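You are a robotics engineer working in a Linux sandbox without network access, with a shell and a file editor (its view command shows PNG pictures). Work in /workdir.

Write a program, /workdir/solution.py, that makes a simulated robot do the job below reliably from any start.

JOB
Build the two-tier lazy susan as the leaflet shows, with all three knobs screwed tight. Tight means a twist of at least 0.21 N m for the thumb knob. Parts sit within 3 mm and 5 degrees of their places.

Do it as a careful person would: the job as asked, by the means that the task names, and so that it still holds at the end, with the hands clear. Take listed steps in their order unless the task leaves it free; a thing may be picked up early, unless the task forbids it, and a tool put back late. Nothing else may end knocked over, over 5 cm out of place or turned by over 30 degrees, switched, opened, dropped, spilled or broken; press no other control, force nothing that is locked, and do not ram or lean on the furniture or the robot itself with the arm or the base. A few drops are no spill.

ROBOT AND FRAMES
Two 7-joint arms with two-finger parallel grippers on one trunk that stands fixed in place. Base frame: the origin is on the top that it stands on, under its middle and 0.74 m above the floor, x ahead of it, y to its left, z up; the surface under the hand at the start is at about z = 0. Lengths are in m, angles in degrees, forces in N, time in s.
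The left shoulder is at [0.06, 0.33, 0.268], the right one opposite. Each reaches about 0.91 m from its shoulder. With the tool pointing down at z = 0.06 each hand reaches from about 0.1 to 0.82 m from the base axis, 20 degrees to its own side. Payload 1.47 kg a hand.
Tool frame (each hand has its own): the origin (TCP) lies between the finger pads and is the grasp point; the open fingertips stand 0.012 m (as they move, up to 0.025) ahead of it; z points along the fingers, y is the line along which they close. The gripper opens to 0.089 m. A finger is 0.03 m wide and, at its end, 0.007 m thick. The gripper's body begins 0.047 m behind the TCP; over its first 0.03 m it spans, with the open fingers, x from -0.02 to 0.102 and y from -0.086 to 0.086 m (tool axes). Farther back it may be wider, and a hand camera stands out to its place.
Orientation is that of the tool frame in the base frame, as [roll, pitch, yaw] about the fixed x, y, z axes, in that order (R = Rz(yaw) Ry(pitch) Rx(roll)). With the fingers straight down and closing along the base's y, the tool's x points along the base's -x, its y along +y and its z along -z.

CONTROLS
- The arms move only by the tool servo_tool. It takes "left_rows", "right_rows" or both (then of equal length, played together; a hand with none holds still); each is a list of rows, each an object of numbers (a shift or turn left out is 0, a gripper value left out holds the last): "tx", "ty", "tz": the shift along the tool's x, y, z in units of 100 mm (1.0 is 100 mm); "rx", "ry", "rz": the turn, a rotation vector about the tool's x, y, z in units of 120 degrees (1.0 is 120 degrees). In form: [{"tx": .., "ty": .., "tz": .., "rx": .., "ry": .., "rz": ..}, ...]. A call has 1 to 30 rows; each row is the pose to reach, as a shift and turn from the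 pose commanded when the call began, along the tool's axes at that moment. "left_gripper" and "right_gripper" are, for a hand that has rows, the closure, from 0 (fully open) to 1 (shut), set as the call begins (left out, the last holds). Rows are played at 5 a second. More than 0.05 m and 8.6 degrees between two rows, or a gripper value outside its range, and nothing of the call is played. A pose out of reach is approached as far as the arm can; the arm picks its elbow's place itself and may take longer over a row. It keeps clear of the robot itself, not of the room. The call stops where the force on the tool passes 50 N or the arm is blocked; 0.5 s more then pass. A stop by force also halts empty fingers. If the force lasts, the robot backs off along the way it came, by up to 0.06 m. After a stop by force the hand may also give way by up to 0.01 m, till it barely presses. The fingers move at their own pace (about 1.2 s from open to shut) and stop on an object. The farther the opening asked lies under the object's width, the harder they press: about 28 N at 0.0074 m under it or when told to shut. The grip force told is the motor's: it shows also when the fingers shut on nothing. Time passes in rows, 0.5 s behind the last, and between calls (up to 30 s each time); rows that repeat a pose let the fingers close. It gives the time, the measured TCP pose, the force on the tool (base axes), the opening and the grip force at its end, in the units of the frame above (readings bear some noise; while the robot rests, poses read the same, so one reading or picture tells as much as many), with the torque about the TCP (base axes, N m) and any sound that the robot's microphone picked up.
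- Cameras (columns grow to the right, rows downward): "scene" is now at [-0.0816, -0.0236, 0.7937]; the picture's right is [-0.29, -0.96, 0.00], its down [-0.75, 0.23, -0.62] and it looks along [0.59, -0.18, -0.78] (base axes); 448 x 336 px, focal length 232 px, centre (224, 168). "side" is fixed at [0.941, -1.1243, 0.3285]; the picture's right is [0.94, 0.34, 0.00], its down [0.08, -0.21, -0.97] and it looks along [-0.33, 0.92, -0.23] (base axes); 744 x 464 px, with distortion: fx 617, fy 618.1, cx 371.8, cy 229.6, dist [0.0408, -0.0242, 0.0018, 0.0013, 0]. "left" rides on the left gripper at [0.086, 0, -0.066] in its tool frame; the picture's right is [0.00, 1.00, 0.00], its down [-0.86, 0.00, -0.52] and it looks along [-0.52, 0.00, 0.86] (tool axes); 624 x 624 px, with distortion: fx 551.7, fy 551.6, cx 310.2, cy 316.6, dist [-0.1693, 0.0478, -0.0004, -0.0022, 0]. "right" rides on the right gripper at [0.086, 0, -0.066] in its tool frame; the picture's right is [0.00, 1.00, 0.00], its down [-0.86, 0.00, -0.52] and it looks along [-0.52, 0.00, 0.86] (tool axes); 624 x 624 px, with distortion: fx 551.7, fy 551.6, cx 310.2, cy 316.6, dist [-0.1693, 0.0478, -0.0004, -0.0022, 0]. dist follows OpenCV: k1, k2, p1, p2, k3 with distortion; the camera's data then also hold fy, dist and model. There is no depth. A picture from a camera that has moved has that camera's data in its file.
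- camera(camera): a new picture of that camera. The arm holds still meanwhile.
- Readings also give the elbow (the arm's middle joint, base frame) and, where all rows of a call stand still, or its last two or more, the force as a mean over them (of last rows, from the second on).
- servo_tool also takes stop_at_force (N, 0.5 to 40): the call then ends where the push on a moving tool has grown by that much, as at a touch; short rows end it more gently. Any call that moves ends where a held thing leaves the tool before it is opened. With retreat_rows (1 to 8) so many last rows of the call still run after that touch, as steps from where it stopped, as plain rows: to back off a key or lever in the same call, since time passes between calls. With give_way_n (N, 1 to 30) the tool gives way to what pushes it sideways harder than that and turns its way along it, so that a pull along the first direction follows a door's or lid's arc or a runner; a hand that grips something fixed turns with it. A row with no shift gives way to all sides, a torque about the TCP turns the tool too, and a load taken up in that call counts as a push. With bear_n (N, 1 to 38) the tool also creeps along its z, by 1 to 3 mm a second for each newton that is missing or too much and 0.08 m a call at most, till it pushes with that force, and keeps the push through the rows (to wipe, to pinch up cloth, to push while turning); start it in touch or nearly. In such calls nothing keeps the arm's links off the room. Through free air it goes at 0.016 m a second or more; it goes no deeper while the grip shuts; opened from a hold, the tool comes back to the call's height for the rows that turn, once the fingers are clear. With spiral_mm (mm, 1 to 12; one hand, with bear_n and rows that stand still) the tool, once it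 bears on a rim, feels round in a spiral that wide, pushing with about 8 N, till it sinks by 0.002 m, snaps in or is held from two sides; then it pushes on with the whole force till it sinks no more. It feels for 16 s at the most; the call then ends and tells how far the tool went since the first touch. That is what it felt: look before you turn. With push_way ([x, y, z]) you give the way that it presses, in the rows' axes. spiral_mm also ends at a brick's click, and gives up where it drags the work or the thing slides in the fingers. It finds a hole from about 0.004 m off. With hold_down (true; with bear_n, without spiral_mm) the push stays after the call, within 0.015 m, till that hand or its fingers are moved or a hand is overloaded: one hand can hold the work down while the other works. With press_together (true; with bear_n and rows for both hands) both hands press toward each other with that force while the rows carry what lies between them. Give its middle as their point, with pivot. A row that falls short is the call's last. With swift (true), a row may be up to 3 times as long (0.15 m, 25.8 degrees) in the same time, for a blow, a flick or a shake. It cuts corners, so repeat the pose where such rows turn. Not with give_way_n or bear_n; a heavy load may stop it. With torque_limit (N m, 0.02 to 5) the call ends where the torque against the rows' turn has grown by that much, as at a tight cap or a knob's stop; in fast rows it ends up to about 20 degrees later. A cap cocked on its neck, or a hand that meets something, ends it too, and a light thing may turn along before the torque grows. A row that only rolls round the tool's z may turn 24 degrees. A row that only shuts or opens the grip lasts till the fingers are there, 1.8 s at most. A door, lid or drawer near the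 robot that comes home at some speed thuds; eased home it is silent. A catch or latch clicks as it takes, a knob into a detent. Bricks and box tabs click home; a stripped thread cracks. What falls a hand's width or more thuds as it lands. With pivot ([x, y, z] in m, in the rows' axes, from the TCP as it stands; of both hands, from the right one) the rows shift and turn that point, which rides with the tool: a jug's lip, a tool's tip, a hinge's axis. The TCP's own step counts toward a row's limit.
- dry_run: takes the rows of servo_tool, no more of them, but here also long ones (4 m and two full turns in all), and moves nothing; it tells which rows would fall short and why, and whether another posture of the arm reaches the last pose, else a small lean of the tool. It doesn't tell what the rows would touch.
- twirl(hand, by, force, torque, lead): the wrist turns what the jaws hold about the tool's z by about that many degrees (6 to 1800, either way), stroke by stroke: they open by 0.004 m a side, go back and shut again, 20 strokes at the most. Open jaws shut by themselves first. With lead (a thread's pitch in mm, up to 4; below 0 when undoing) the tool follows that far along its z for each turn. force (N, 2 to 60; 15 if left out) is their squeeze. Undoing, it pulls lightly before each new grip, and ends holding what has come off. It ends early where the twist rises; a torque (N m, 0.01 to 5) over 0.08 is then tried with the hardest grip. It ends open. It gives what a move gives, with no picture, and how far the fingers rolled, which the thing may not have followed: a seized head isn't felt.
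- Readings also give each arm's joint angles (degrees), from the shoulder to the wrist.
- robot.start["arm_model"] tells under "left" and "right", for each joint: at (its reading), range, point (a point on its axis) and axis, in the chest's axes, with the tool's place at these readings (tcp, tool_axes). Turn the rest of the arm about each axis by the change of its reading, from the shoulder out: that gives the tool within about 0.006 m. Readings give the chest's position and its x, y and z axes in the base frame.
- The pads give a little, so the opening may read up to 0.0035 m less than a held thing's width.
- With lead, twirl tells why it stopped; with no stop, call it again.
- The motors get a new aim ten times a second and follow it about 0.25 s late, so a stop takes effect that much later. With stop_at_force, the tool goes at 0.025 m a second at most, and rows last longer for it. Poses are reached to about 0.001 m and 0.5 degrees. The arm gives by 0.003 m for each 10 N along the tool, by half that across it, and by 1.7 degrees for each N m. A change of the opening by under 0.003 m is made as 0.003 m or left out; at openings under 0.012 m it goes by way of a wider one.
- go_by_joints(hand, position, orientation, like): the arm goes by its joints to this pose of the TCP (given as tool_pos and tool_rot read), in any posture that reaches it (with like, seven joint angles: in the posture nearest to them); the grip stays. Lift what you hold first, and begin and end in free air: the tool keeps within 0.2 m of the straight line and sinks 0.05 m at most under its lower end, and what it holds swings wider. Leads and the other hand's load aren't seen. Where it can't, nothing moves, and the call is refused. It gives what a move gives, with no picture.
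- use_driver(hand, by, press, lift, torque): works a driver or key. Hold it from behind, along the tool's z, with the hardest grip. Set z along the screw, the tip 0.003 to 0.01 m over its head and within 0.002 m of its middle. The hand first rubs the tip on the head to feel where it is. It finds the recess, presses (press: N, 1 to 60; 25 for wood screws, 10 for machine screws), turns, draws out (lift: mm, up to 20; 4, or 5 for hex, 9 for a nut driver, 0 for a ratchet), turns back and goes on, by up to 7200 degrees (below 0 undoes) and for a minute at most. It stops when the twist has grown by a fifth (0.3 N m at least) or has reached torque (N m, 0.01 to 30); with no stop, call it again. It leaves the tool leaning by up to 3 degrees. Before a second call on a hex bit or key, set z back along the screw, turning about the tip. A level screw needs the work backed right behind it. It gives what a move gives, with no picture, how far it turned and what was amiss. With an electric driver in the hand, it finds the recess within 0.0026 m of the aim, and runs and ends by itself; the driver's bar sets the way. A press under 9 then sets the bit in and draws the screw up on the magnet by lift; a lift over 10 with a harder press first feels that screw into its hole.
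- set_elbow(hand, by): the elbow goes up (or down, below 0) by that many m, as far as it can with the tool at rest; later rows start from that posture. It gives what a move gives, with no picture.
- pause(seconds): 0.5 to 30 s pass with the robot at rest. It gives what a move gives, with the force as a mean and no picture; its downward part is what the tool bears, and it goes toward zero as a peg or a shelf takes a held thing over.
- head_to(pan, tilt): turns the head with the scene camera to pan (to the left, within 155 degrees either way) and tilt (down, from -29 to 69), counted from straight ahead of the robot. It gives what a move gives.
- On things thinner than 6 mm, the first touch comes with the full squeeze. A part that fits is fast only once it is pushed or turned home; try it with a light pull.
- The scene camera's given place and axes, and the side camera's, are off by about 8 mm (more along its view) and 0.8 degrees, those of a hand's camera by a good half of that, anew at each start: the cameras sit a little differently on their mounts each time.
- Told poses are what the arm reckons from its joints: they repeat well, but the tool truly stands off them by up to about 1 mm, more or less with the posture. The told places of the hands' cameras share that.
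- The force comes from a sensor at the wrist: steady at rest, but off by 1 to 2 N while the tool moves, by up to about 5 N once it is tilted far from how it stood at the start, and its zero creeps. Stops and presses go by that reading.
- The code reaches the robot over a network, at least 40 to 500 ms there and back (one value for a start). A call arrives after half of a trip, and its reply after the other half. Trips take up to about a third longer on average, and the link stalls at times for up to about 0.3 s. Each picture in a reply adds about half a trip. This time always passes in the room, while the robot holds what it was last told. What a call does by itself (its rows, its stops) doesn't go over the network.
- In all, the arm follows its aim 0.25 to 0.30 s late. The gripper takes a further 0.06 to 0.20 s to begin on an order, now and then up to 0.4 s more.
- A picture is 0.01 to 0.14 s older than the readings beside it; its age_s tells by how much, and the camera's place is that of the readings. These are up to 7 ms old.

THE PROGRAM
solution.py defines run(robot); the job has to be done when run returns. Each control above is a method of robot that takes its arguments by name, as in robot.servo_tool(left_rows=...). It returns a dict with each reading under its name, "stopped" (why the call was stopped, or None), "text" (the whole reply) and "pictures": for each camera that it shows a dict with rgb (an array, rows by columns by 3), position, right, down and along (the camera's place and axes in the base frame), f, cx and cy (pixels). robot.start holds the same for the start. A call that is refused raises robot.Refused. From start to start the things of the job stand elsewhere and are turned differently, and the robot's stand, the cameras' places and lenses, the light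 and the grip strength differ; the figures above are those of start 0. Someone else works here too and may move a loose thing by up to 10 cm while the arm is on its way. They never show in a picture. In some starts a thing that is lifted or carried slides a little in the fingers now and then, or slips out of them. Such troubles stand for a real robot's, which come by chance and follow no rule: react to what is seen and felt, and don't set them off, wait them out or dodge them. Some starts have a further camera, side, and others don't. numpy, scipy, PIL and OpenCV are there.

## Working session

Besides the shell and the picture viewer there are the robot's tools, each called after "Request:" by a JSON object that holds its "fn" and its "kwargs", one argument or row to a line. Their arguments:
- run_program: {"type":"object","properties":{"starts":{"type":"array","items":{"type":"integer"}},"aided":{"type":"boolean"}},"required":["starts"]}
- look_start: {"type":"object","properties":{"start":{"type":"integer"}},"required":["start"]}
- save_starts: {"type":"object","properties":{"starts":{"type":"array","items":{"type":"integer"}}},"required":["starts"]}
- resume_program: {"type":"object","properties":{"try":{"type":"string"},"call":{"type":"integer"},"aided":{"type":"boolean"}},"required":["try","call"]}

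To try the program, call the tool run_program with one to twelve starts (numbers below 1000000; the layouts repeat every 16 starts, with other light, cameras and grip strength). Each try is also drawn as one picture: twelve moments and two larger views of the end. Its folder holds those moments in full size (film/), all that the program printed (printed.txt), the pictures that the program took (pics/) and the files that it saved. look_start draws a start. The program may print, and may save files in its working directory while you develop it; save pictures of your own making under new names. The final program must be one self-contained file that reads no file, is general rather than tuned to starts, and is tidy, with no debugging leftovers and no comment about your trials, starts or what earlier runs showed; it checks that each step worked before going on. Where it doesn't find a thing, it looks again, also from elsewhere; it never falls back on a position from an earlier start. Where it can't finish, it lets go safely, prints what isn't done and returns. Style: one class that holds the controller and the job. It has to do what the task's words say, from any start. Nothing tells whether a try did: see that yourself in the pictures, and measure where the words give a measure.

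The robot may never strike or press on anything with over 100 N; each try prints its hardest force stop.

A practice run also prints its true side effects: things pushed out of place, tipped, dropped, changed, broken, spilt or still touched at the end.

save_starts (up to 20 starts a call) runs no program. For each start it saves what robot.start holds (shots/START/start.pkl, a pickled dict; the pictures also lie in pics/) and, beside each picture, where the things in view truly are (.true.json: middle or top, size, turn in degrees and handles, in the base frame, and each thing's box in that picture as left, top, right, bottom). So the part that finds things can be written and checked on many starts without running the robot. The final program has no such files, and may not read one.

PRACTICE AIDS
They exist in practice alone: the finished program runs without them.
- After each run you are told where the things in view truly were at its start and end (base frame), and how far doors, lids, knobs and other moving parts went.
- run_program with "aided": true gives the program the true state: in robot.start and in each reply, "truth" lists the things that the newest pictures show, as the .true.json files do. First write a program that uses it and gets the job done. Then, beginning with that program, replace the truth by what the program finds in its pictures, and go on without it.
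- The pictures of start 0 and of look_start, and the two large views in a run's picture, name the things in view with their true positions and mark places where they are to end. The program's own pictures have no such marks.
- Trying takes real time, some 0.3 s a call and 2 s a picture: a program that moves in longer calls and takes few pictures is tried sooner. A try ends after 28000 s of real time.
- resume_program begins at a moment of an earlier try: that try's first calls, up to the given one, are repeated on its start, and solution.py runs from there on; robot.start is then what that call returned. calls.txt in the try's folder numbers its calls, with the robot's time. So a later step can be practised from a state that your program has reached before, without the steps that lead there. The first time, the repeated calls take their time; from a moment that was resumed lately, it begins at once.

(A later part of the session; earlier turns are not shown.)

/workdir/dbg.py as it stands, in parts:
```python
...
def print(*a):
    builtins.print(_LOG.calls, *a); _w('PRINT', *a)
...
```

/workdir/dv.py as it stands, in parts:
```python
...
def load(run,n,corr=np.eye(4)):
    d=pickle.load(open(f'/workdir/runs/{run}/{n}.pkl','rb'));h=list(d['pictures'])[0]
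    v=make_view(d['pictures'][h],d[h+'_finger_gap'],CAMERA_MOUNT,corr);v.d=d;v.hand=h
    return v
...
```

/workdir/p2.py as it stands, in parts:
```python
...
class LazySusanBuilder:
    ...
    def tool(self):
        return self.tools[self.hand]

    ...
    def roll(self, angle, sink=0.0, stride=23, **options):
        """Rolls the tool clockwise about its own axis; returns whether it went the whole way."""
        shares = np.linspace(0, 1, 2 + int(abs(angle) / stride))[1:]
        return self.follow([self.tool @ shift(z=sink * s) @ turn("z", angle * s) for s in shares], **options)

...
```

Request:
{"fn": "resume_program", "kwargs": {
  "try": "024_start104",
  "call": 551,
  "aided": true
}}

```text
start 104: the program ran to its end; ended at 1355 s after 68 calls; force stops 0; side effects: none; picture: runs/029_start104/film.png
truly, at the start (base frame, m): lazy susan base middle [0.434, 0.021, 0.021], turned 60.0 degrees; ball ring middle [0.56, 0.225, 0.014], turned 90.0 degrees; lower tier middle [0.338, -0.34, 0.021], turned -45.0 degrees; square post middle [0.576, -0.171, 0.066], turned 88.0 degrees; square post middle [0.579, -0.236, 0.066], turned 88.0 degrees; square post middle [0.577, -0.301, 0.066], turned 88.0 degrees; upper tier middle [0.432, 0.353, 0.017], turned 55.0 degrees; thumb knob middle [0.605, 0.317, 0.024], turned -149.0 degrees; thumb knob middle [0.613, 0.449, 0.024], turned -25.0 degrees; thumb knob middle [0.391, 0.188, 0.024], turned -10.0 degrees; lower tier board middle [0.467, -0.277, 0.011], turned 88.0 degrees; upper tier board middle [0.475, 0.31, 0.005], turned 90.0 degrees; lazy susan leaflet middle [0.205, 0.02, 0.133], turned 90.0 degrees
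truly, at the end (base frame, m): lazy susan base middle [0.434, 0.021, 0.021], turned 60.0 degrees; lower tier middle [0.433, 0.021, 0.034], turned 12.0 degrees; square post middle [0.419, 0.086, 0.083], turned 99.0 degrees; square post middle [0.384, -0.023, 0.083], turned 132.0 degrees; square post middle [0.496, 0.001, 0.083], turned 160.0 degrees; upper tier middle [0.433, 0.021, 0.134], turned 13.0 degrees; thumb knob middle [0.384, -0.023, 0.151], turned 165.0 degrees; thumb knob middle [0.419, 0.086, 0.145], turned -90.0 degrees; thumb knob middle [0.496, 0.001, 0.145], turned -51.0 degrees; lazy susan leaflet middle [0.205, 0.02, 0.133], turned 90.0 degrees; upper tier board middle [0.475, 0.31, 0.005], turned 90.0 degrees; lower tier board middle [0.466, -0.279, 0.011], turned 87.0 degrees; small yellow t-shirt middle [0.252, 0.611, 0.032], its own corners (two of the hem, then the upper outer ends) [[0.331, 0.615, 0.001], [0.259, 0.607, 0.001], [0.203, 0.709, 0.001], [0.307, 0.534, 0.001]], the middle of its top edge [0.168, 0.634, 0.005], 21% lying open
twist 0.01 F after [0.1, 0.7, 0.5] [13.0]
twist 0.01 F after [-0.4, 0.6, 0.4] [15.0]
twist 0.01 F after [0.2, 0.2, 0.1] [13.0]
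twist 0.01 F after [-0.1, 0.4, 0.3] [15.0]
twist 0.02 F after [-0.5, 0.2, 0.0] [13.0]
twist 0.02 F after [-0.2, 0.5, 0.2] [15.0]
twist 0.02 F after [-0.5, 0.6, -0.2] [13.0]
twist 0.02 F after [-0.3, 0.4, 0.3] [15.0]
twist 0.02 F after [-0.2, 0.8, 0.0] [13.0]
twist 0.02 F after [-0.3, 0.3, 0.4] [14.0]
twist -0.08 F after [-0.2, 0.5, 0.2] [15.0]
twist 0.32 F after [-0.4, 0.2, 0.0] [13.0]
```

```bash
cd /workdir && cp solution.py probe3.py && cat p1.py p2.py > solution.py && diff solution.py solution_024.py
```

```text
1684c1684
<         self.grip(0.046)
---
>         self.grip(0.037)
1686,1687c1686
<         if not self.roll(angle, self.tool[2, 3] - start[2, 3], torque_limit=0.15):
<             raise RuntimeError("the open fingers caught on the knob")
---
>         self.roll(angle, self.tool[2, 3] - start[2, 3])
```

Request:
{"fn": "run_program", "kwargs": {
  "starts": [112,113,114,115,116,117,118,119,120,121,122,123]
}}

```text
start 112: the program ran to its end; ended at 1704 s after 698 calls; force stops 0; side effects: none; picture: runs/030_start112/film.png
truly, at the start (base frame, m): lazy susan base middle [0.538, -0.164, 0.021], turned 109.0 degrees; ball ring middle [0.66, 0.025, 0.014], turned 90.0 degrees; lower tier middle [0.464, -0.532, 0.021], turned -66.0 degrees; square post middle [0.683, -0.347, 0.066], turned 91.0 degrees; square post middle [0.688, -0.412, 0.066], turned 91.0 degrees; square post middle [0.689, -0.477, 0.066], turned 91.0 degrees; upper tier middle [0.484, 0.203, 0.017], turned -91.0 degrees; thumb knob middle [0.66, 0.177, 0.024], turned 6.0 degrees; thumb knob middle [0.717, 0.217, 0.024], turned -18.0 degrees; thumb knob middle [0.488, 0.007, 0.024], turned 93.0 degrees; upper tier board middle [0.575, 0.11, 0.005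], turned 90.0 degrees; lazy susan leaflet middle [0.256, -0.152, 0.133], turned 83.0 degrees
truly, at the end (base frame, m): lazy susan base middle [0.538, -0.164, 0.021], turned 109.0 degrees; ball ring middle [0.539, -0.165, 0.017], turned 59.0 degrees; lower tier middle [0.538, -0.164, 0.034], turned 34.0 degrees; square post middle [0.501, -0.109, 0.083], turned 121.0 degrees; square post middle [0.603, -0.16, 0.083], turned 91.0 degrees; square post middle [0.508, -0.223, 0.083], turned -119.0 degrees; upper tier middle [0.538, -0.165, 0.134], turned -86.0 degrees; thumb knob middle [0.501, -0.109, 0.145], turned -41.0 degrees; thumb knob middle [0.604, -0.16, 0.145], turned -124.0 degrees; thumb knob middle [0.509, -0.224, 0.145], turned -11.0 degrees; lower tier board middle [0.579, -0.458, 0.011], turned 91.0 degrees; small yellow t-shirt middle [0.352, 0.411, 0.032], its own corners (two of the hem, then the upper outer ends) [[0.431, 0.415, 0.001], [0.359, 0.407, 0.001], [0.303, 0.509, 0.001], [0.407, 0.334, 0.001]], the middle of its top edge [0.268, 0.434, 0.005], 21% lying open
Setback: a move was cut short: stopped in row 13 (right hand): the held thing left the tool; the commanded pose is now the measured one
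Setback: a move was cut short: stopped in row 8 (right hand): the held thing left the tool; the commanded pose is now the measured one
The lazy susan is built.

start 113: the program ran to its end; ended at 1061 s after 528 calls; force stops 0; side effects: none; picture: runs/030_start113/film.png
truly, at the start (base frame, m): lazy susan base middle [0.521, 0.246, 0.021], turned -25.0 degrees; ball ring middle [0.66, 0.425, 0.014], turned 90.0 degrees; lower tier middle [0.546, 0.013, 0.021], turned 169.0 degrees; square post middle [0.677, 0.031, 0.066], turned 89.0 degrees; square post middle [0.681, -0.034, 0.066], turned 89.0 degrees; square post middle [0.68, -0.099, 0.066], turned 89.0 degrees; upper tier middle [0.473, 0.552, 0.017], turned -91.0 degrees; thumb knob middle [0.703, 0.527, 0.024], turned -18.0 degrees; thumb knob middle [0.612, 0.65, 0.024], turned -14.0 degrees; thumb knob middle [0.689, 0.328, 0.015], turned -23.0 degrees; lower tier board middle [0.571, -0.078, 0.011], turned 89.0 degrees; lazy susan leaflet middle [0.264, 0.109, 0.133], turned 100.0 degrees; upper tier board middle [0.575, 0.51, 0.005], turned 90.0 degrees; small yellow t-shirt middle [0.352, 0.811, 0.032], its own corners (two of the hem, then the upper outer ends) [[0.431, 0.815, 0.001], [0.359, 0.807, 0.001], [0.303, 0.909, 0.001], [0.407, 0.734, 0.001]], the middle of its top edge [0.268, 0.834, 0.005], 21% lying open
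truly, at the end (base frame, m): lazy susan base middle [0.521, 0.246, 0.021], turned -25.0 degrees; ball ring middle [0.522, 0.246, 0.017], turned 75.0 degrees; lower tier middle [0.521, 0.246, 0.034], turned -166.0 degrees; square post middle [0.457, 0.264, 0.083], turned 71.0 degrees; square post middle [0.537, 0.182, 0.083], turned 101.0 degrees; square post middle [0.568, 0.292, 0.083], turned 132.0 degrees; upper tier middle [0.521, 0.245, 0.134], turned -166.0 degrees; thumb knob middle [0.568, 0.292, 0.145], turned -128.0 degrees; thumb knob middle [0.457, 0.264, 0.145], turned -65.0 degrees; thumb knob middle [0.537, 0.182, 0.145], turned -60.0 degrees; upper tier board middle [0.575, 0.51, 0.005], turned 90.0 degrees
The lazy susan is built.

start 114: the program ran to its end; ended at 1154 s after 594 calls; force stops 0; side effects: none; picture: runs/030_start114/film.png
truly, at the start (base frame, m): lazy susan base middle [0.53, -0.067, 0.021], turned -8.0 degrees; ball ring middle [0.67, 0.141, 0.014], turned 96.0 degrees; lower tier middle [0.547, -0.409, 0.021], turned 175.0 degrees; square post middle [0.715, -0.236, 0.066], turned 89.0 degrees; square post middle [0.719, -0.301, 0.066], turned 89.0 degrees; square post middle [0.717, -0.366, 0.066], turned 89.0 degrees; upper tier middle [0.529, 0.255, 0.017], turned 61.0 degrees; thumb knob middle [0.687, 0.263, 0.024], turned -84.0 degrees; thumb knob middle [0.694, 0.361, 0.024], turned 12.0 degrees; thumb knob middle [0.558, 0.077, 0.024], turned 164.0 degrees; upper tier board middle [0.577, 0.217, 0.005], turned 96.0 degrees; lazy susan leaflet middle [0.29, -0.193, 0.133], turned 82.0 degrees
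truly, at the end (base frame, m): lazy susan base middle [0.53, -0.067, 0.021], turned -8.0 degrees; ball ring middle [0.53, -0.067, 0.017], turned 81.0 degrees; lower tier middle [0.53, -0.067, 0.034], turned -130.0 degrees; square post middle [0.541, -0.001, 0.083], turned 167.0 degrees; square post middle [0.58, -0.109, 0.083], turned 138.0 degrees; square post middle [0.468, -0.09, 0.083], turned 108.0 degrees; upper tier middle [0.529, -0.068, 0.134], turned 110.0 degrees; thumb knob middle [0.58, -0.109, 0.145], turned -143.0 degrees; thumb knob middle [0.541, -0.002, 0.145], turned -36.0 degrees; thumb knob middle [0.468, -0.09, 0.145], turned 92.0 degrees; small yellow t-shirt middle [0.352, 0.511, 0.032], its own corners (two of the hem, then the upper outer ends) [[0.431, 0.515, 0.001], [0.359, 0.507, 0.001], [0.303, 0.609, 0.001], [0.407, 0.434, 0.001]], the middle of its top edge [0.268, 0.534, 0.005], 21% lying open; lower tier board middle [0.608, -0.343, 0.011], turned 89.0 degrees; upper tier board middle [0.577, 0.217, 0.005], turned 96.0 degrees
The lazy susan is built.

start 115: the program ran to its end; ended at 1322 s after 552 calls; force stops 0; side effects: none; picture: runs/030_start115/film.png
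truly, at the start (base frame, m): lazy susan base middle [0.478, -0.058, 0.021], turned -89.0 degrees; ball ring middle [0.61, 0.175, 0.014], turned 90.0 degrees; lower tier middle [0.501, -0.387, 0.021], turned 156.0 degrees; square post middle [0.664, -0.216, 0.066], turned 86.0 degrees; square post middle [0.664, -0.281, 0.066], turned 86.0 degrees; square post middle [0.66, -0.346, 0.066], turned 86.0 degrees; upper tier middle [0.482, 0.303, 0.017], turned 55.0 degrees; thumb knob middle [0.64, 0.295, 0.024], turned -90.0 degrees; thumb knob middle [0.662, 0.393, 0.024], turned 149.0 degrees; thumb knob middle [0.627, 0.009, 0.015], turned 112.0 degrees; lazy susan leaflet middle [0.22, -0.074, 0.133], turned 93.0 degrees; upper tier board middle [0.525, 0.26, 0.005], turned 90.0 degrees
truly, at the end (base frame, m): lazy susan base middle [0.478, -0.058, 0.021], turned -89.0 degrees; ball ring middle [0.478, -0.059, 0.017], turned 60.0 degrees; lower tier middle [0.478, -0.058, 0.034], turned 164.0 degrees; square post middle [0.46, -0.122, 0.083], turned 71.0 degrees; square post middle [0.542, -0.043, 0.083], turned 102.0 degrees; square post middle [0.432, -0.011, 0.084], turned 131.0 degrees; upper tier middle [0.479, -0.058, 0.134], turned 44.0 degrees; thumb knob middle [0.433, -0.011, 0.146], turned -151.0 degrees; thumb knob middle [0.46, -0.122, 0.145], turned 84.0 degrees; thumb knob middle [0.543, -0.043, 0.145], turned -29.0 degrees; lower tier board middle [0.551, -0.319, 0.011], turned 86.0 degrees; small yellow t-shirt middle [0.302, 0.561, 0.032], its own corners (two of the hem, then the upper outer ends) [[0.381, 0.565, 0.001], [0.309, 0.557, 0.001], [0.253, 0.659, 0.001], [0.357, 0.484, 0.001]], the middle of its top edge [0.218, 0.584, 0.005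], 21% lying open; upper tier board middle [0.525, 0.26, 0.005], turned 90.0 degrees
truly, parts that move: small pizza box left front ear turns from 90 (shut) to 0 (open) degrees: -0 at the start, -0 to -0 on the way, -0 at the end
The lazy susan is built.

start 116: the program ran to its end; ended at 1131 s after 560 calls; force stops 0; side effects: none; picture: runs/030_start116/film.png
truly, at the start (base frame, m): lazy susan base middle [0.552, -0.053, 0.021], turned -68.0 degrees; ball ring middle [0.624, 0.19, 0.014], turned 94.0 degrees; lower tier middle [0.517, -0.391, 0.021], turned -169.0 degrees; square post middle [0.624, -0.22, 0.066], turned 97.0 degrees; square post middle [0.636, -0.284, 0.066], turned 97.0 degrees; square post middle [0.643, -0.349, 0.066], turned 97.0 degrees; upper tier middle [0.487, 0.309, 0.017], turned 59.0 degrees; thumb knob middle [0.645, 0.312, 0.024], turned -86.0 degrees; thumb knob middle [0.636, 0.376, 0.024], turned -86.0 degrees; thumb knob middle [0.621, 0.083, 0.015], turned 171.0 degrees; upper tier board middle [0.533, 0.269, 0.005], turned 94.0 degrees; lazy susan leaflet middle [0.225, -0.054, 0.133], turned 94.0 degrees; small yellow t-shirt middle [0.302, 0.561, 0.032], its own corners (two of the hem, then the upper outer ends) [[0.381, 0.565, 0.001], [0.309, 0.557, 0.001], [0.253, 0.659, 0.001], [0.357, 0.484, 0.001]], the middle of its top edge [0.218, 0.584, 0.005], 21% lying open
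truly, at the end (base frame, m): lazy susan base middle [0.552, -0.053, 0.021], turned -68.0 degrees; ball ring middle [0.552, -0.053, 0.017], turned 64.0 degrees; lower tier middle [0.552, -0.054, 0.034], turned -136.0 degrees; square post middle [0.488, -0.07, 0.083], turned 102.0 degrees; square post middle [0.598, -0.101, 0.083], turned 132.0 degrees; square post middle [0.57, 0.01, 0.083], turned 161.0 degrees; upper tier middle [0.551, -0.055, 0.134], turned 104.0 degrees; thumb knob middle [0.487, -0.07, 0.145], turned -147.0 degrees; thumb knob middle [0.57, 0.009, 0.145], turned -135.0 degrees; thumb knob middle [0.598, -0.102, 0.145], turned -59.0 degrees; lower tier board middle [0.532, -0.341, 0.011], turned 97.0 degrees; small yellow t-shirt middle [0.302, 0.561, 0.032], its own corners (two of the hem, then the upper outer ends) [[0.381, 0.565, 0.001], [0.309, 0.557, 0.001], [0.253, 0.659, 0.001], [0.357, 0.484, 0.001]], the middle of its top edge [0.218, 0.584, 0.005], 21% lying open; upper tier board middle [0.533, 0.269, 0.005], turned 94.0 degrees
The lazy susan is built.

start 117: the program ran to its end; ended at 1230 s after 608 calls; force stops 0; side effects: none; picture: runs/030_start117/film.png
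truly, at the start (base frame, m): lazy susan base middle [0.624, -0.041, 0.021], turned -81.0 degrees; ball ring middle [0.647, 0.14, 0.014], turned 93.0 degrees; lower tier middle [0.545, -0.404, 0.021], turned -157.0 degrees; square post middle [0.694, -0.216, 0.066], turned 92.0 degrees; square post middle [0.701, -0.28, 0.066], turned 92.0 degrees; square post middle [0.703, -0.345, 0.066], turned 92.0 degrees; upper tier middle [0.512, 0.26, 0.017], turned 58.0 degrees; thumb knob middle [0.689, 0.275, 0.024], turned 166.0 degrees; thumb knob middle [0.689, 0.335, 0.024], turned 120.0 degrees; thumb knob middle [0.477, 0.096, 0.024], turned -92.0 degrees; lazy susan leaflet middle [0.258, -0.118, 0.133], turned 90.0 degrees; upper tier board middle [0.557, 0.22, 0.005], turned 93.0 degrees; small yellow t-shirt middle [0.352, 0.511, 0.032], its own corners (two of the hem, then the upper outer ends) [[0.431, 0.515, 0.001], [0.359, 0.507, 0.001], [0.303, 0.609, 0.001], [0.407, 0.434, 0.001]], the middle of its top edge [0.268, 0.534, 0.005], 21% lying open; lower tier board middle [0.593, -0.329, 0.011], turned 92.0 degrees
truly, at the end (base frame, m): lazy susan base middle [0.624, -0.041, 0.021], turned -81.0 degrees; ball ring middle [0.625, -0.042, 0.017], turned 78.0 degrees; lower tier middle [0.624, -0.042, 0.034], turned 83.0 degrees; square post middle [0.558, -0.034, 0.083], turned -98.0 degrees; square post middle [0.663, 0.011, 0.083], turned -39.0 degrees; square post middle [0.65, -0.102, 0.083], turned -69.0 degrees; upper tier middle [0.624, -0.04, 0.134], turned -157.0 degrees; thumb knob middle [0.558, -0.033, 0.145], turned -24.0 degrees; thumb knob middle [0.65, -0.102, 0.145], turned -100.0 degrees; thumb knob middle [0.663, 0.012, 0.145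], turned 47.0 degrees; small yellow t-shirt middle [0.352, 0.511, 0.032], its own corners (two of the hem, then the upper outer ends) [[0.431, 0.515, 0.001], [0.359, 0.507, 0.001], [0.303, 0.609, 0.001], [0.407, 0.434, 0.001]], the middle of its top edge [0.268, 0.534, 0.005], 21% lying open; lower tier board middle [0.593, -0.329, 0.011], turned 92.0 degrees; upper tier board middle [0.557, 0.22, 0.005], turned 93.0 degrees
Setback: the knob isn't where it was
The lazy susan is built.

start 118: the program ran to its end; ended at 1323 s after 630 calls; force stops 0; side effects: none; picture: runs/030_start118/film.png
truly, at the start (base frame, m): lazy susan base middle [0.567, 0.082, 0.021], turned -76.0 degrees; ball ring middle [0.624, 0.285, 0.014], turned 90.0 degrees; lower tier middle [0.516, -0.234, 0.021], turned 109.0 degrees; square post middle [0.667, -0.108, 0.066], turned 89.0 degrees; square post middle [0.67, -0.173, 0.066], turned 89.0 degrees; square post middle [0.668, -0.238, 0.066], turned 89.0 degrees; upper tier middle [0.495, 0.412, 0.017], turned 55.0 degrees; thumb knob middle [0.653, 0.405, 0.024], turned -90.0 degrees; thumb knob middle [0.679, 0.47, 0.024], turned 1.0 degrees; thumb knob middle [0.424, 0.246, 0.024], turned -172.0 degrees; upper tier board middle [0.538, 0.37, 0.005], turned 90.0 degrees; small yellow t-shirt middle [0.302, 0.661, 0.032], its own corners (two of the hem, then the upper outer ends) [[0.381, 0.665, 0.001], [0.309, 0.657, 0.001], [0.253, 0.759, 0.001], [0.357, 0.584, 0.001]], the middle of its top edge [0.218, 0.684, 0.005], 21% lying open
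truly, at the end (base frame, m): lazy susan base middle [0.566, 0.082, 0.021], turned -76.0 degrees; ball ring middle [0.567, 0.081, 0.017], turned 75.0 degrees; lower tier middle [0.566, 0.081, 0.034], turned -177.0 degrees; square post middle [0.622, 0.118, 0.083], turned 121.0 degrees; square post middle [0.57, 0.015, 0.083], turned 91.0 degrees; square post middle [0.507, 0.111, 0.084], turned 151.0 degrees; upper tier middle [0.567, 0.081, 0.134], turned 64.0 degrees; thumb knob middle [0.622, 0.117, 0.145], turned -135.0 degrees; thumb knob middle [0.508, 0.111, 0.146], turned -60.0 degrees; thumb knob middle [0.571, 0.014, 0.145], turned 112.0 degrees; upper tier board middle [0.538, 0.37, 0.005], turned 90.0 degrees; small yellow t-shirt middle [0.302, 0.661, 0.032], its own corners (two of the hem, then the upper outer ends) [[0.381, 0.665, 0.001], [0.309, 0.657, 0.001], [0.253, 0.759, 0.001], [0.357, 0.584, 0.001]], the middle of its top edge [0.218, 0.684, 0.005], 21% lying open; lower tier board middle [0.558, -0.217, 0.011], turned 88.0 degrees
Setback: a move was cut short: stopped in row 7 (left hand): the held thing left the tool; the commanded pose is now the measured one
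The lazy susan is built.

start 119: the program ran to its end; ended at 1635 s after 788 calls; force stops 0; side effects: none; picture: runs/030_start119/film.png
truly, at the start (base frame, m): lazy susan base middle [0.415, -0.045, 0.021], turned 101.0 degrees; ball ring middle [0.566, 0.172, 0.014], turned 89.0 degrees; lower tier middle [0.382, -0.356, 0.021], turned -93.0 degrees; square post middle [0.584, -0.203, 0.066], turned 91.0 degrees; square post middle [0.59, -0.268, 0.066], turned 91.0 degrees; square post middle [0.591, -0.333, 0.066], turned 91.0 degrees; upper tier middle [0.441, 0.303, 0.017], turned 54.0 degrees; thumb knob middle [0.599, 0.292, 0.024], turned -91.0 degrees; thumb knob middle [0.667, 0.363, 0.015], turned -107.0 degrees; thumb knob middle [0.537, 0.071, 0.015], turned -145.0 degrees; upper tier board middle [0.483, 0.259, 0.005], turned 89.0 degrees; lower tier board middle [0.481, -0.315, 0.011], turned 91.0 degrees; lazy susan leaflet middle [0.182, -0.003, 0.133], turned 96.0 degrees
truly, at the end (base frame, m): lazy susan base middle [0.415, -0.045, 0.021], turned 101.0 degrees; ball ring middle [0.414, -0.045, 0.017], turned 73.0 degrees; lower tier middle [0.415, -0.045, 0.034], turned -30.0 degrees; square post middle [0.349, -0.045, 0.083], turned 88.0 degrees; square post middle [0.448, 0.012, 0.083], turned 147.0 degrees; square post middle [0.448, -0.102, 0.083], turned 118.0 degrees; upper tier middle [0.415, -0.046, 0.134], turned -30.0 degrees; thumb knob middle [0.448, 0.012, 0.145], turned -157.0 degrees; thumb knob middle [0.349, -0.045, 0.145], turned 4.0 degrees; thumb knob middle [0.448, -0.102, 0.145], turned -177.0 degrees; lower tier board middle [0.481, -0.315, 0.011], turned 91.0 degrees; upper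 tier board middle [0.483, 0.259, 0.005], turned 89.0 degrees; small yellow t-shirt middle [0.252, 0.561, 0.032], its own corners (two of the hem, then the upper outer ends) [[0.331, 0.565, 0.001], [0.259, 0.557, 0.001], [0.203, 0.659, 0.001], [0.307, 0.484, 0.001]], the middle of its top edge [0.168, 0.584, 0.005], 21% lying open
truly, parts that move: small pizza box left front ear turns from 90 (shut) to 0 (open) degrees: -0 at the start, -0 to -0 on the way, -0 at the end
Setback: the knob isn't where it was
Setback: row 1 steps farther than a row can; nothing moved
The lazy susan is built.

start 120: the program ran to its end; ended at 1149 s after 557 calls; force stops 0; side effects: none; picture: runs/030_start120/film.png
truly, at the start (base frame, m): lazy susan base middle [0.434, 0.021, 0.021], turned 60.0 degrees; ball ring middle [0.56, 0.225, 0.014], turned 90.0 degrees; lower tier middle [0.338, -0.34, 0.021], turned -45.0 degrees; square post middle [0.576, -0.17, 0.066], turned 88.0 degrees; square post middle [0.579, -0.236, 0.066], turned 88.0 degrees; square post middle [0.577, -0.3, 0.066], turned 88.0 degrees; upper tier middle [0.432, 0.353, 0.017], turned 55.0 degrees; thumb knob middle [0.605, 0.317, 0.024], turned -149.0 degrees; thumb knob middle [0.613, 0.449, 0.024], turned -25.0 degrees; thumb knob middle [0.391, 0.188, 0.024], turned -10.0 degrees; lazy susan leaflet middle [0.205, 0.02, 0.133], turned 90.0 degrees; lower tier board middle [0.467, -0.277, 0.011], turned 88.0 degrees; upper tier board middle [0.475, 0.31, 0.005], turned 90.0 degrees
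truly, at the end (base frame, m): lazy susan base middle [0.434, 0.021, 0.021], turned 60.0 degrees; ball ring middle [0.434, 0.021, 0.017], turned 60.0 degrees; lower tier middle [0.433, 0.021, 0.034], turned -37.0 degrees; square post middle [0.368, 0.03, 0.083], turned 170.0 degrees; square post middle [0.459, -0.039, 0.083], turned 110.0 degrees; square post middle [0.474, 0.074, 0.083], turned 140.0 degrees; upper tier middle [0.434, 0.022, 0.134], turned 83.0 degrees; thumb knob middle [0.459, -0.039, 0.145], turned 151.0 degrees; thumb knob middle [0.368, 0.03, 0.145], turned -102.0 degrees; thumb knob middle [0.474, 0.074, 0.145], turned -37.0 degrees; upper tier board middle [0.475, 0.31, 0.005], turned 90.0 degrees; lower tier board middle [0.467, -0.276, 0.011], turned 88.0 degrees; small yellow t-shirt middle [0.252, 0.611, 0.032], its own corners (two of the hem, then the upper outer ends) [[0.331, 0.615, 0.001], [0.259, 0.607, 0.001], [0.203, 0.709, 0.001], [0.307, 0.534, 0.001]], the middle of its top edge [0.168, 0.634, 0.005], 21% lying open
The lazy susan is built.

start 121: the program ran to its end; ended at 1102 s after 555 calls; force stops 0; side effects: none; picture: runs/030_start121/film.png
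truly, at the start (base frame, m): lazy susan base middle [0.539, -0.042, 0.021], turned -75.0 degrees; ball ring middle [0.627, 0.193, 0.014], turned 101.0 degrees; lower tier middle [0.501, -0.367, 0.021], turned 119.0 degrees; square post middle [0.625, -0.215, 0.066], turned 99.0 degrees; square post middle [0.64, -0.278, 0.066], turned 99.0 degrees; square post middle [0.651, -0.343, 0.066], turned 99.0 degrees; upper tier middle [0.477, 0.294, 0.017], turned 66.0 degrees; thumb knob middle [0.633, 0.316, 0.024], turned -79.0 degrees; thumb knob middle [0.679, 0.38, 0.015], turned 66.0 degrees; thumb knob middle [0.519, 0.144, 0.024], turned -79.0 degrees; lazy susan leaflet middle [0.21, -0.05, 0.133], turned 92.0 degrees; upper tier board middle [0.527, 0.26, 0.005], turned 101.0 degrees; lower tier board middle [0.539, -0.341, 0.011], turned 99.0 degrees
truly, at the end (base frame, m): lazy susan base middle [0.539, -0.042, 0.021], turned -75.0 degrees; ball ring middle [0.539, -0.042, 0.017], turned 71.0 degrees; lower tier middle [0.539, -0.042, 0.034], turned 164.0 degrees; square post middle [0.603, -0.026, 0.083], turned 103.0 degrees; square post middle [0.493, 0.005, 0.084], turned 132.0 degrees; square post middle [0.521, -0.106, 0.083], turned 72.0 degrees; upper tier middle [0.54, -0.044, 0.134], turned 45.0 degrees; thumb knob middle [0.522, -0.106, 0.145], turned -148.0 degrees; thumb knob middle [0.493, 0.004, 0.146], turned 3.0 degrees; thumb knob middle [0.604, -0.026, 0.145], turned -112.0 degrees; lower tier board middle [0.539, -0.341, 0.011], turned 99.0 degrees; small yellow t-shirt middle [0.302, 0.561, 0.032], its own corners (two of the hem, then the upper outer ends) [[0.381, 0.565, 0.001], [0.309, 0.557, 0.001], [0.253, 0.659, 0.001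], [0.357, 0.484, 0.001]], the middle of its top edge [0.218, 0.584, 0.005], 21% lying open; upper tier board middle [0.527, 0.26, 0.005], turned 101.0 degrees
The lazy susan is built.

start 122: the program ran to its end; ended at 1249 s after 624 calls; force stops 0; side effects: none; picture: runs/030_start122/film.png
truly, at the start (base frame, m): lazy susan base middle [0.497, -0.088, 0.021], turned 178.0 degrees; ball ring middle [0.61, 0.075, 0.014], turned 90.0 degrees; lower tier middle [0.42, -0.476, 0.021], turned 75.0 degrees; square post middle [0.649, -0.323, 0.066], turned 86.0 degrees; square post middle [0.65, -0.388, 0.066], turned 86.0 degrees; square post middle [0.646, -0.453, 0.066], turned 86.0 degrees; upper tier middle [0.415, 0.207, 0.017], turned -2.0 degrees; thumb knob middle [0.64, 0.195, 0.024], turned -90.0 degrees; thumb knob middle [0.635, 0.26, 0.024], turned -90.0 degrees; thumb knob middle [0.613, -0.077, 0.015], turned -38.0 degrees; lower tier board middle [0.537, -0.426, 0.011], turned 86.0 degrees; lazy susan leaflet middle [0.254, -0.132, 0.133], turned 91.0 degrees; upper tier board middle [0.525, 0.16, 0.005], turned 90.0 degrees
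truly, at the end (base frame, m): lazy susan base middle [0.497, -0.088, 0.021], turned 178.0 degrees; ball ring middle [0.498, -0.088, 0.017], turned 60.0 degrees; lower tier middle [0.497, -0.088, 0.034], turned -170.0 degrees; square post middle [0.548, -0.046, 0.083], turned 128.0 degrees; square post middle [0.509, -0.153, 0.083], turned 97.0 degrees; square post middle [0.436, -0.065, 0.084], turned 157.0 degrees; upper tier middle [0.499, -0.089, 0.134], turned -50.0 degrees; thumb knob middle [0.509, -0.153, 0.145], turned -146.0 degrees; thumb knob middle [0.436, -0.065, 0.146], turned -144.0 degrees; thumb knob middle [0.549, -0.046, 0.145], turned 12.0 degrees; lower tier board middle [0.537, -0.426, 0.011], turned 86.0 degrees; small yellow t-shirt middle [0.302, 0.461, 0.032], its own corners (two of the hem, then the upper outer ends) [[0.381, 0.465, 0.001], [0.309, 0.457, 0.001], [0.253, 0.559, 0.001], [0.357, 0.384, 0.001]], the middle of its top edge [0.218, 0.484, 0.005], 21% lying open
Setback: the knob isn't where it was
The lazy susan is built.

start 123: the program ran to its end; ended at 1173 s after 566 calls; force stops 0; side effects: none; picture: runs/030_start123/film.png
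truly, at the start (base frame, m): lazy susan base middle [0.565, -0.089, 0.021], turned 94.0 degrees; ball ring middle [0.653, 0.073, 0.014], turned 89.0 degrees; lower tier middle [0.59, -0.439, 0.021], turned 3.0 degrees; square post middle [0.712, -0.288, 0.066], turned 91.0 degrees; square post middle [0.718, -0.353, 0.066], turned 91.0 degrees; square post middle [0.719, -0.418, 0.066], turned 91.0 degrees; upper tier middle [0.472, 0.238, 0.017], turned -103.0 degrees; thumb knob middle [0.685, 0.193, 0.024], turned -91.0 degrees; thumb knob middle [0.633, 0.285, 0.024], turned -74.0 degrees; thumb knob middle [0.538, 0.047, 0.024], turned -91.0 degrees; lazy susan leaflet middle [0.261, -0.198, 0.133], turned 101.0 degrees; upper tier board middle [0.569, 0.159, 0.005], turned 89.0 degrees
truly, at the end (base frame, m): lazy susan base middle [0.565, -0.089, 0.021], turned 94.0 degrees; ball ring middle [0.566, -0.089, 0.017], turned 60.0 degrees; lower tier middle [0.565, -0.088, 0.034], turned 121.0 degrees; square post middle [0.563, -0.022, 0.084], turned 89.0 degrees; square post middle [0.508, -0.123, 0.083], turned 119.0 degrees; square post middle [0.623, -0.12, 0.083], turned 149.0 degrees; upper tier middle [0.565, -0.09, 0.134], turned -119.0 degrees; thumb knob middle [0.508, -0.123, 0.145], turned -140.0 degrees; thumb knob middle [0.623, -0.121, 0.145], turned -49.0 degrees; thumb knob middle [0.563, -0.023, 0.146], turned -137.0 degrees; lower tier board middle [0.608, -0.4, 0.011], turned 91.0 degrees; small yellow t-shirt middle [0.352, 0.461, 0.032], its own corners (two of the hem, then the upper outer ends) [[0.431, 0.465, 0.001], [0.359, 0.457, 0.001], [0.303, 0.559, 0.001], [0.407, 0.384, 0.001]], the middle of its top edge [0.268, 0.484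, 0.005], 21% lying open
The lazy susan is built.
```

```bash
cd /workdir && cp solution.py solution_030.py; awk '{print $4}' runs/030_start119/calls.txt | sort | uniq -c; grep -n -i -v -E "s (servo_tool|camera|pause|go_by_joints)$" runs/030_start119/calls.txt | head; python - <<'E'
import json,glob,os
for run in ('030_start119','030_start112','030_start118'):
    fs=sorted(f for f in glob.glob(f'runs/{run}/pics/*.json') if '000_' not in f and 'true' not in f)
    cams=[l.split() for l in open(f'runs/{run}/calls.txt') if 'camera' in l]
    out=[];prev=False
    for i,(f,c) in enumerate(zip(fs,cams)):
        p=json.load(open(f))['position']; high=p[2]>.42
        if high and not prev and int(c[0])>90: out.append((c[0],c[1],[os.path.basename(g)[:-5] for g in fs[i-4:i+2]]))
        prev=high
    print(run,len(fs),len(cams));[print('  ',o) for o in out]
E
```

```text
    152 camera
     35 go_by_joints
     32 pause
    568 servo_tool
030_start119 152 152
   ('420', '911.8', ['440_left', '446_left', '460_left', '462_left', '467_left', '469_left'])
   ('759', '1587.7', ['788_left', '791_left', '793_left', '796_left', '818_left', '820_left'])
030_start112 141 141
   ('213', '519.4', ['233_right', '235_right', '237_right', '244_right', '252_right', '254_right'])
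   ('260', '644.9', ['282_right', '287_right', '290_right', '296_right', '302_right', '304_right'])
030_start118 120 120
   ('243', '554.1', ['260_left', '265_left', '268_left', '274_left', '280_left', '282_left'])
```

View /workdir/runs/030_start119/film.png

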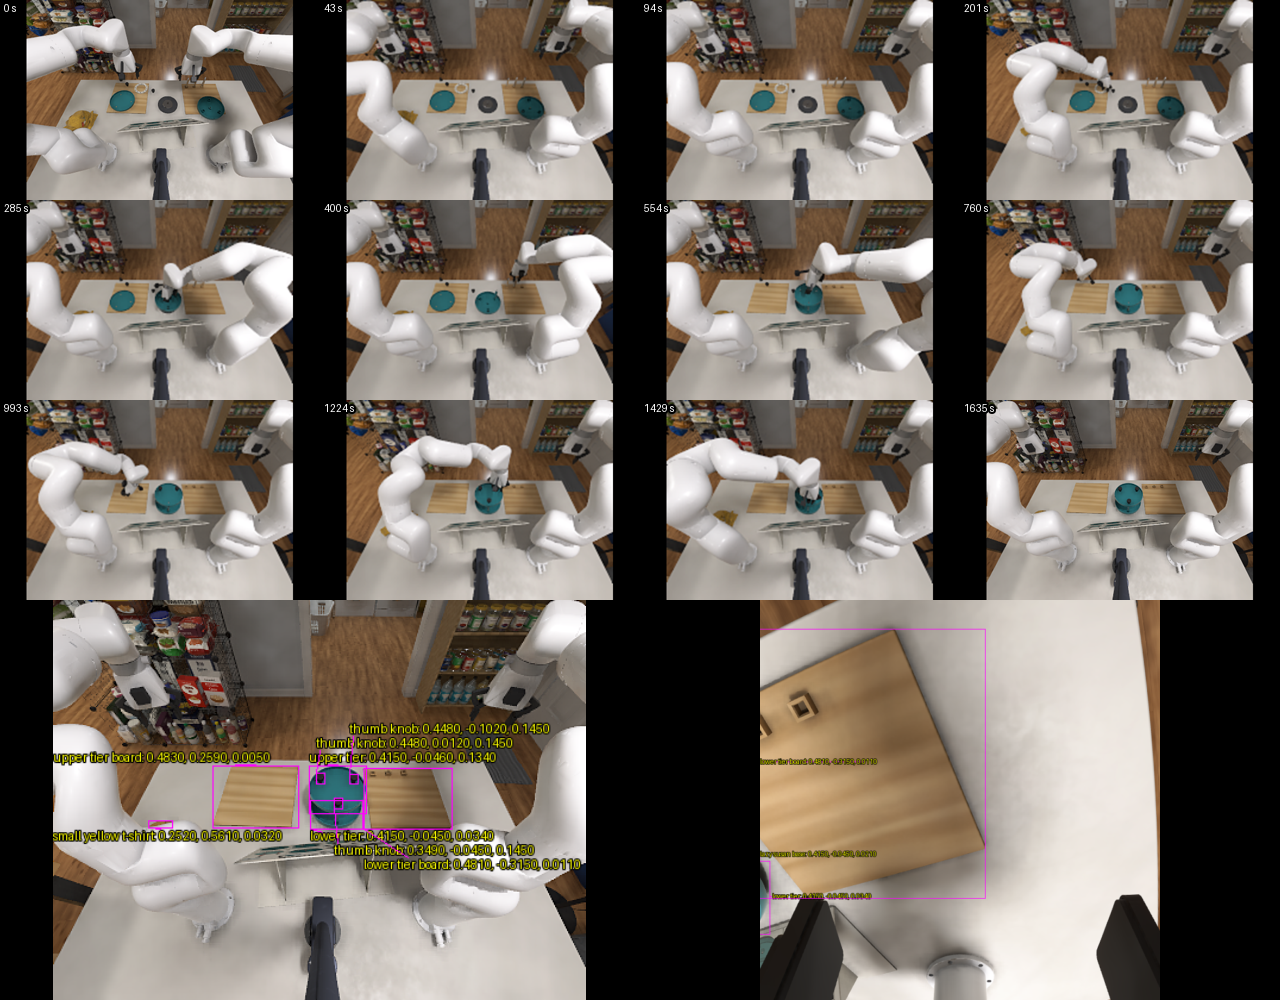

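```bash
cd /workdir && sed -n 515,760p runs/030_start119/calls.txt | awk '{printf "%s%.1f ", ($4=="camera" ? "\n" $1 " CAM " : ""), $2-t; t=$2}'; python - <<'E'
from PIL import Image, ImageDraw
names=[('119',n) for n in '788_left 791_left 793_left 796_left'.split()]+[('112',n) for n in '244_right 254_right 296_right 304_right'.split()]+[('118',n) for n in '268_left 274_left 280_left 282_left'.split()]
W=320; im=Image.new('RGB',(W*4,W*3))
for i,(s,n) in enumerate(names):
    p=Image.open(f'runs/030_start{s}/pics/{n}.png').convert('RGB').resize((W,W)); ImageDraw.Draw(p).text((4,4),s+' '+n,fill=(255,0,0)); im.paste(p,(W*(i%4),W*(i//4)))
im.save('/tmp/s030.png')
E
```

```text
515 CAM 1098.5 2.0 2.9 1.5 3.1 1.3 1.9 1.5 3.1 1.2 2.1 1.5 3.1 1.3 2.1 1.5 3.5 1.3 1.9 1.5 3.5 1.3 2.1 1.5 3.9 2.1 2.1 1.5 3.0 1.4 1.9 1.5 3.1 1.3 1.9 1.5 3.2 1.3 2.1 1.5 3.5 1.2 1.9 1.5 3.5 1.3 2.1 1.5 3.1 1.3 1.9 1.5 3.5 1.3 2.2 1.5 3.1 1.5 2.1 1.4 3.1 1.3 2.1 1.5 2.5 1.3 1.7 1.4 0.9 0.9 0.9 0.9 1.1 0.9 0.9 0.9 1.4 0.9 3.1 1.4 3.8 
596 CAM 0.1 5.2 
598 CAM 0.2 2.3 6.7 
601 CAM 0.1 2.0 2.9 1.5 4.7 1.3 2.9 1.5 4.7 1.3 2.9 1.5 4.7 1.7 2.9 1.5 5.1 1.3 2.9 1.5 5.1 1.3 2.9 1.5 4.7 1.3 2.9 1.5 4.3 1.3 2.9 1.5 4.3 1.3 2.9 1.5 4.0 1.3 2.3 1.5 0.9 0.9 0.9 0.9 0.9 0.9 0.9 0.9 0.8 1.0 1.2 1.1 3.1 1.7 3.1 
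656 CAM 0.2 5.2 
658 CAM 0.1 2.3 4.7 
661 CAM 0.2 2.0 2.9 1.5 4.3 1.2 2.7 1.5 4.3 1.3 2.5 1.7 3.9 1.5 2.5 1.5 3.5 1.3 2.5 1.5 4.3 1.3 2.4 1.5 4.4 1.3 2.5 1.9 4.7 1.3 2.5 1.5 5.1 1.3 2.5 1.5 4.3 1.3 2.5 1.5 4.7 1.3 2.9 1.5 3.1 1.3 1.9 1.5 0.9 0.9 0.9 0.9 0.9 0.9 0.8 0.9 0.9 0.9 0.9 0.9 1.1 0.9 0.9 1.3 1.3 3.1 1.5 1.9 
729 CAM 0.1 5.2 
731 CAM 0.2 1.5 5.1 
734 CAM 0.2 5.2 
736 CAM 0.1 2.3 6.7 
739 CAM 0.1 2.0 2.9 1.5 0.9 1.7 0.9 1.5 0.9 0.9 0.9 0.9 0.9 0.9 0.9 1.7 1.2 3.4 1.2 3.2 
759 CAM 0.1 2.2 
```

View /tmp/s030.png

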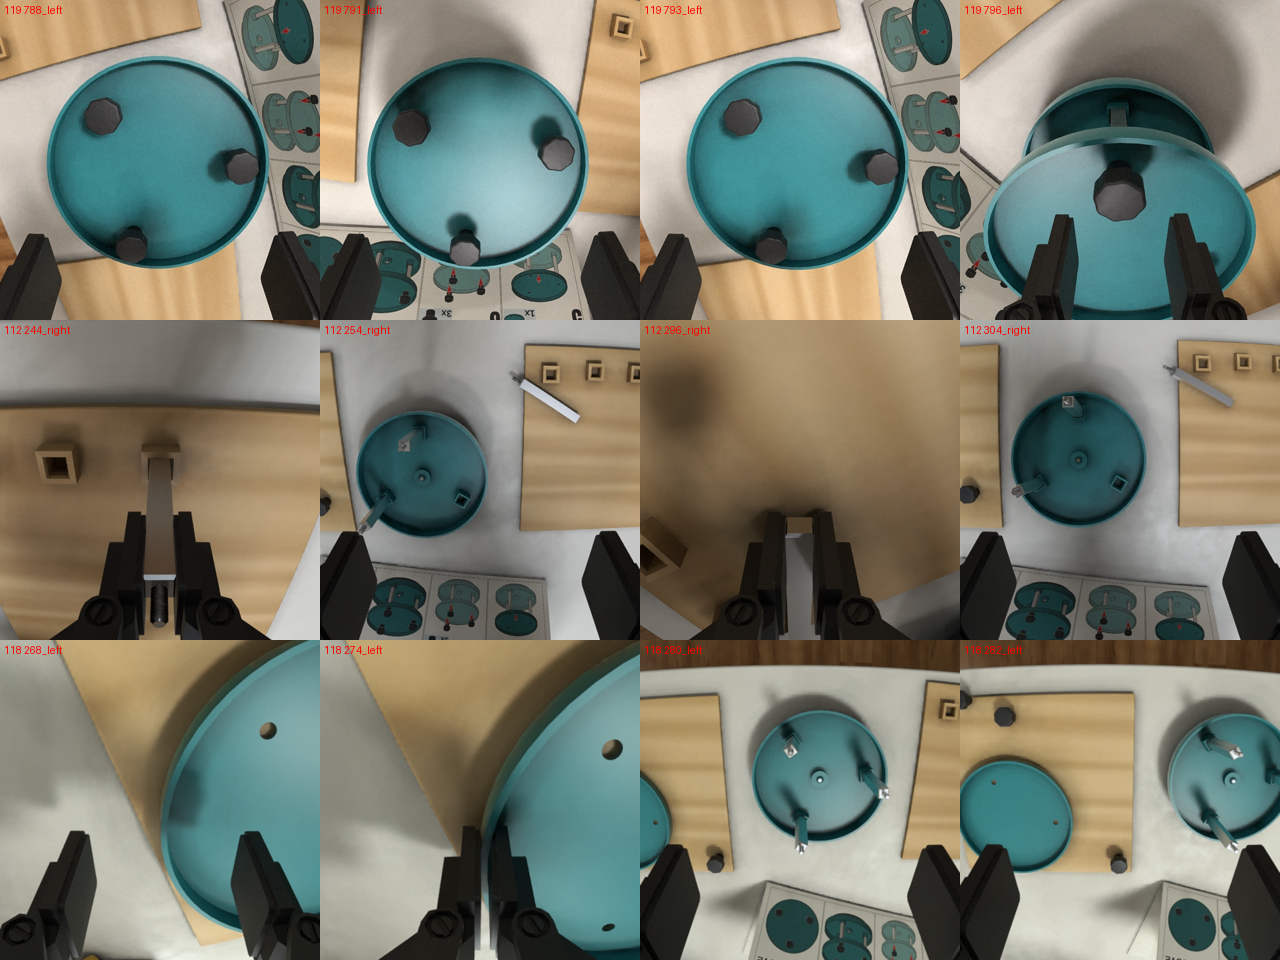

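```bash
cd /workdir && python - <<'E'
s=open('p2.py').read()
old='''        if not self.roll(angle, self.tool[2, 3] - start[2, 3], torque_limit=0.15):
'''
new='''        if not self.roll(angle, self.tool[2, 3] - start[2, 3], np.clip(abs(angle) / 8, 8, 23), torque_limit=0.15):
'''
assert s.count(old)==1
open('p2.py','w').write(s.replace(old,new))
E
cat p1.py p2.py > solution.py && python -c "import solution" && awk 'length>120' solution.py | wc -l && diff solution.py solution_030.py
```

```text
0
1686c1686
<         if not self.roll(angle, self.tool[2, 3] - start[2, 3], np.clip(abs(angle) / 8, 8, 23), torque_limit=0.15):
---
>         if not self.roll(angle, self.tool[2, 3] - start[2, 3], torque_limit=0.15):
```

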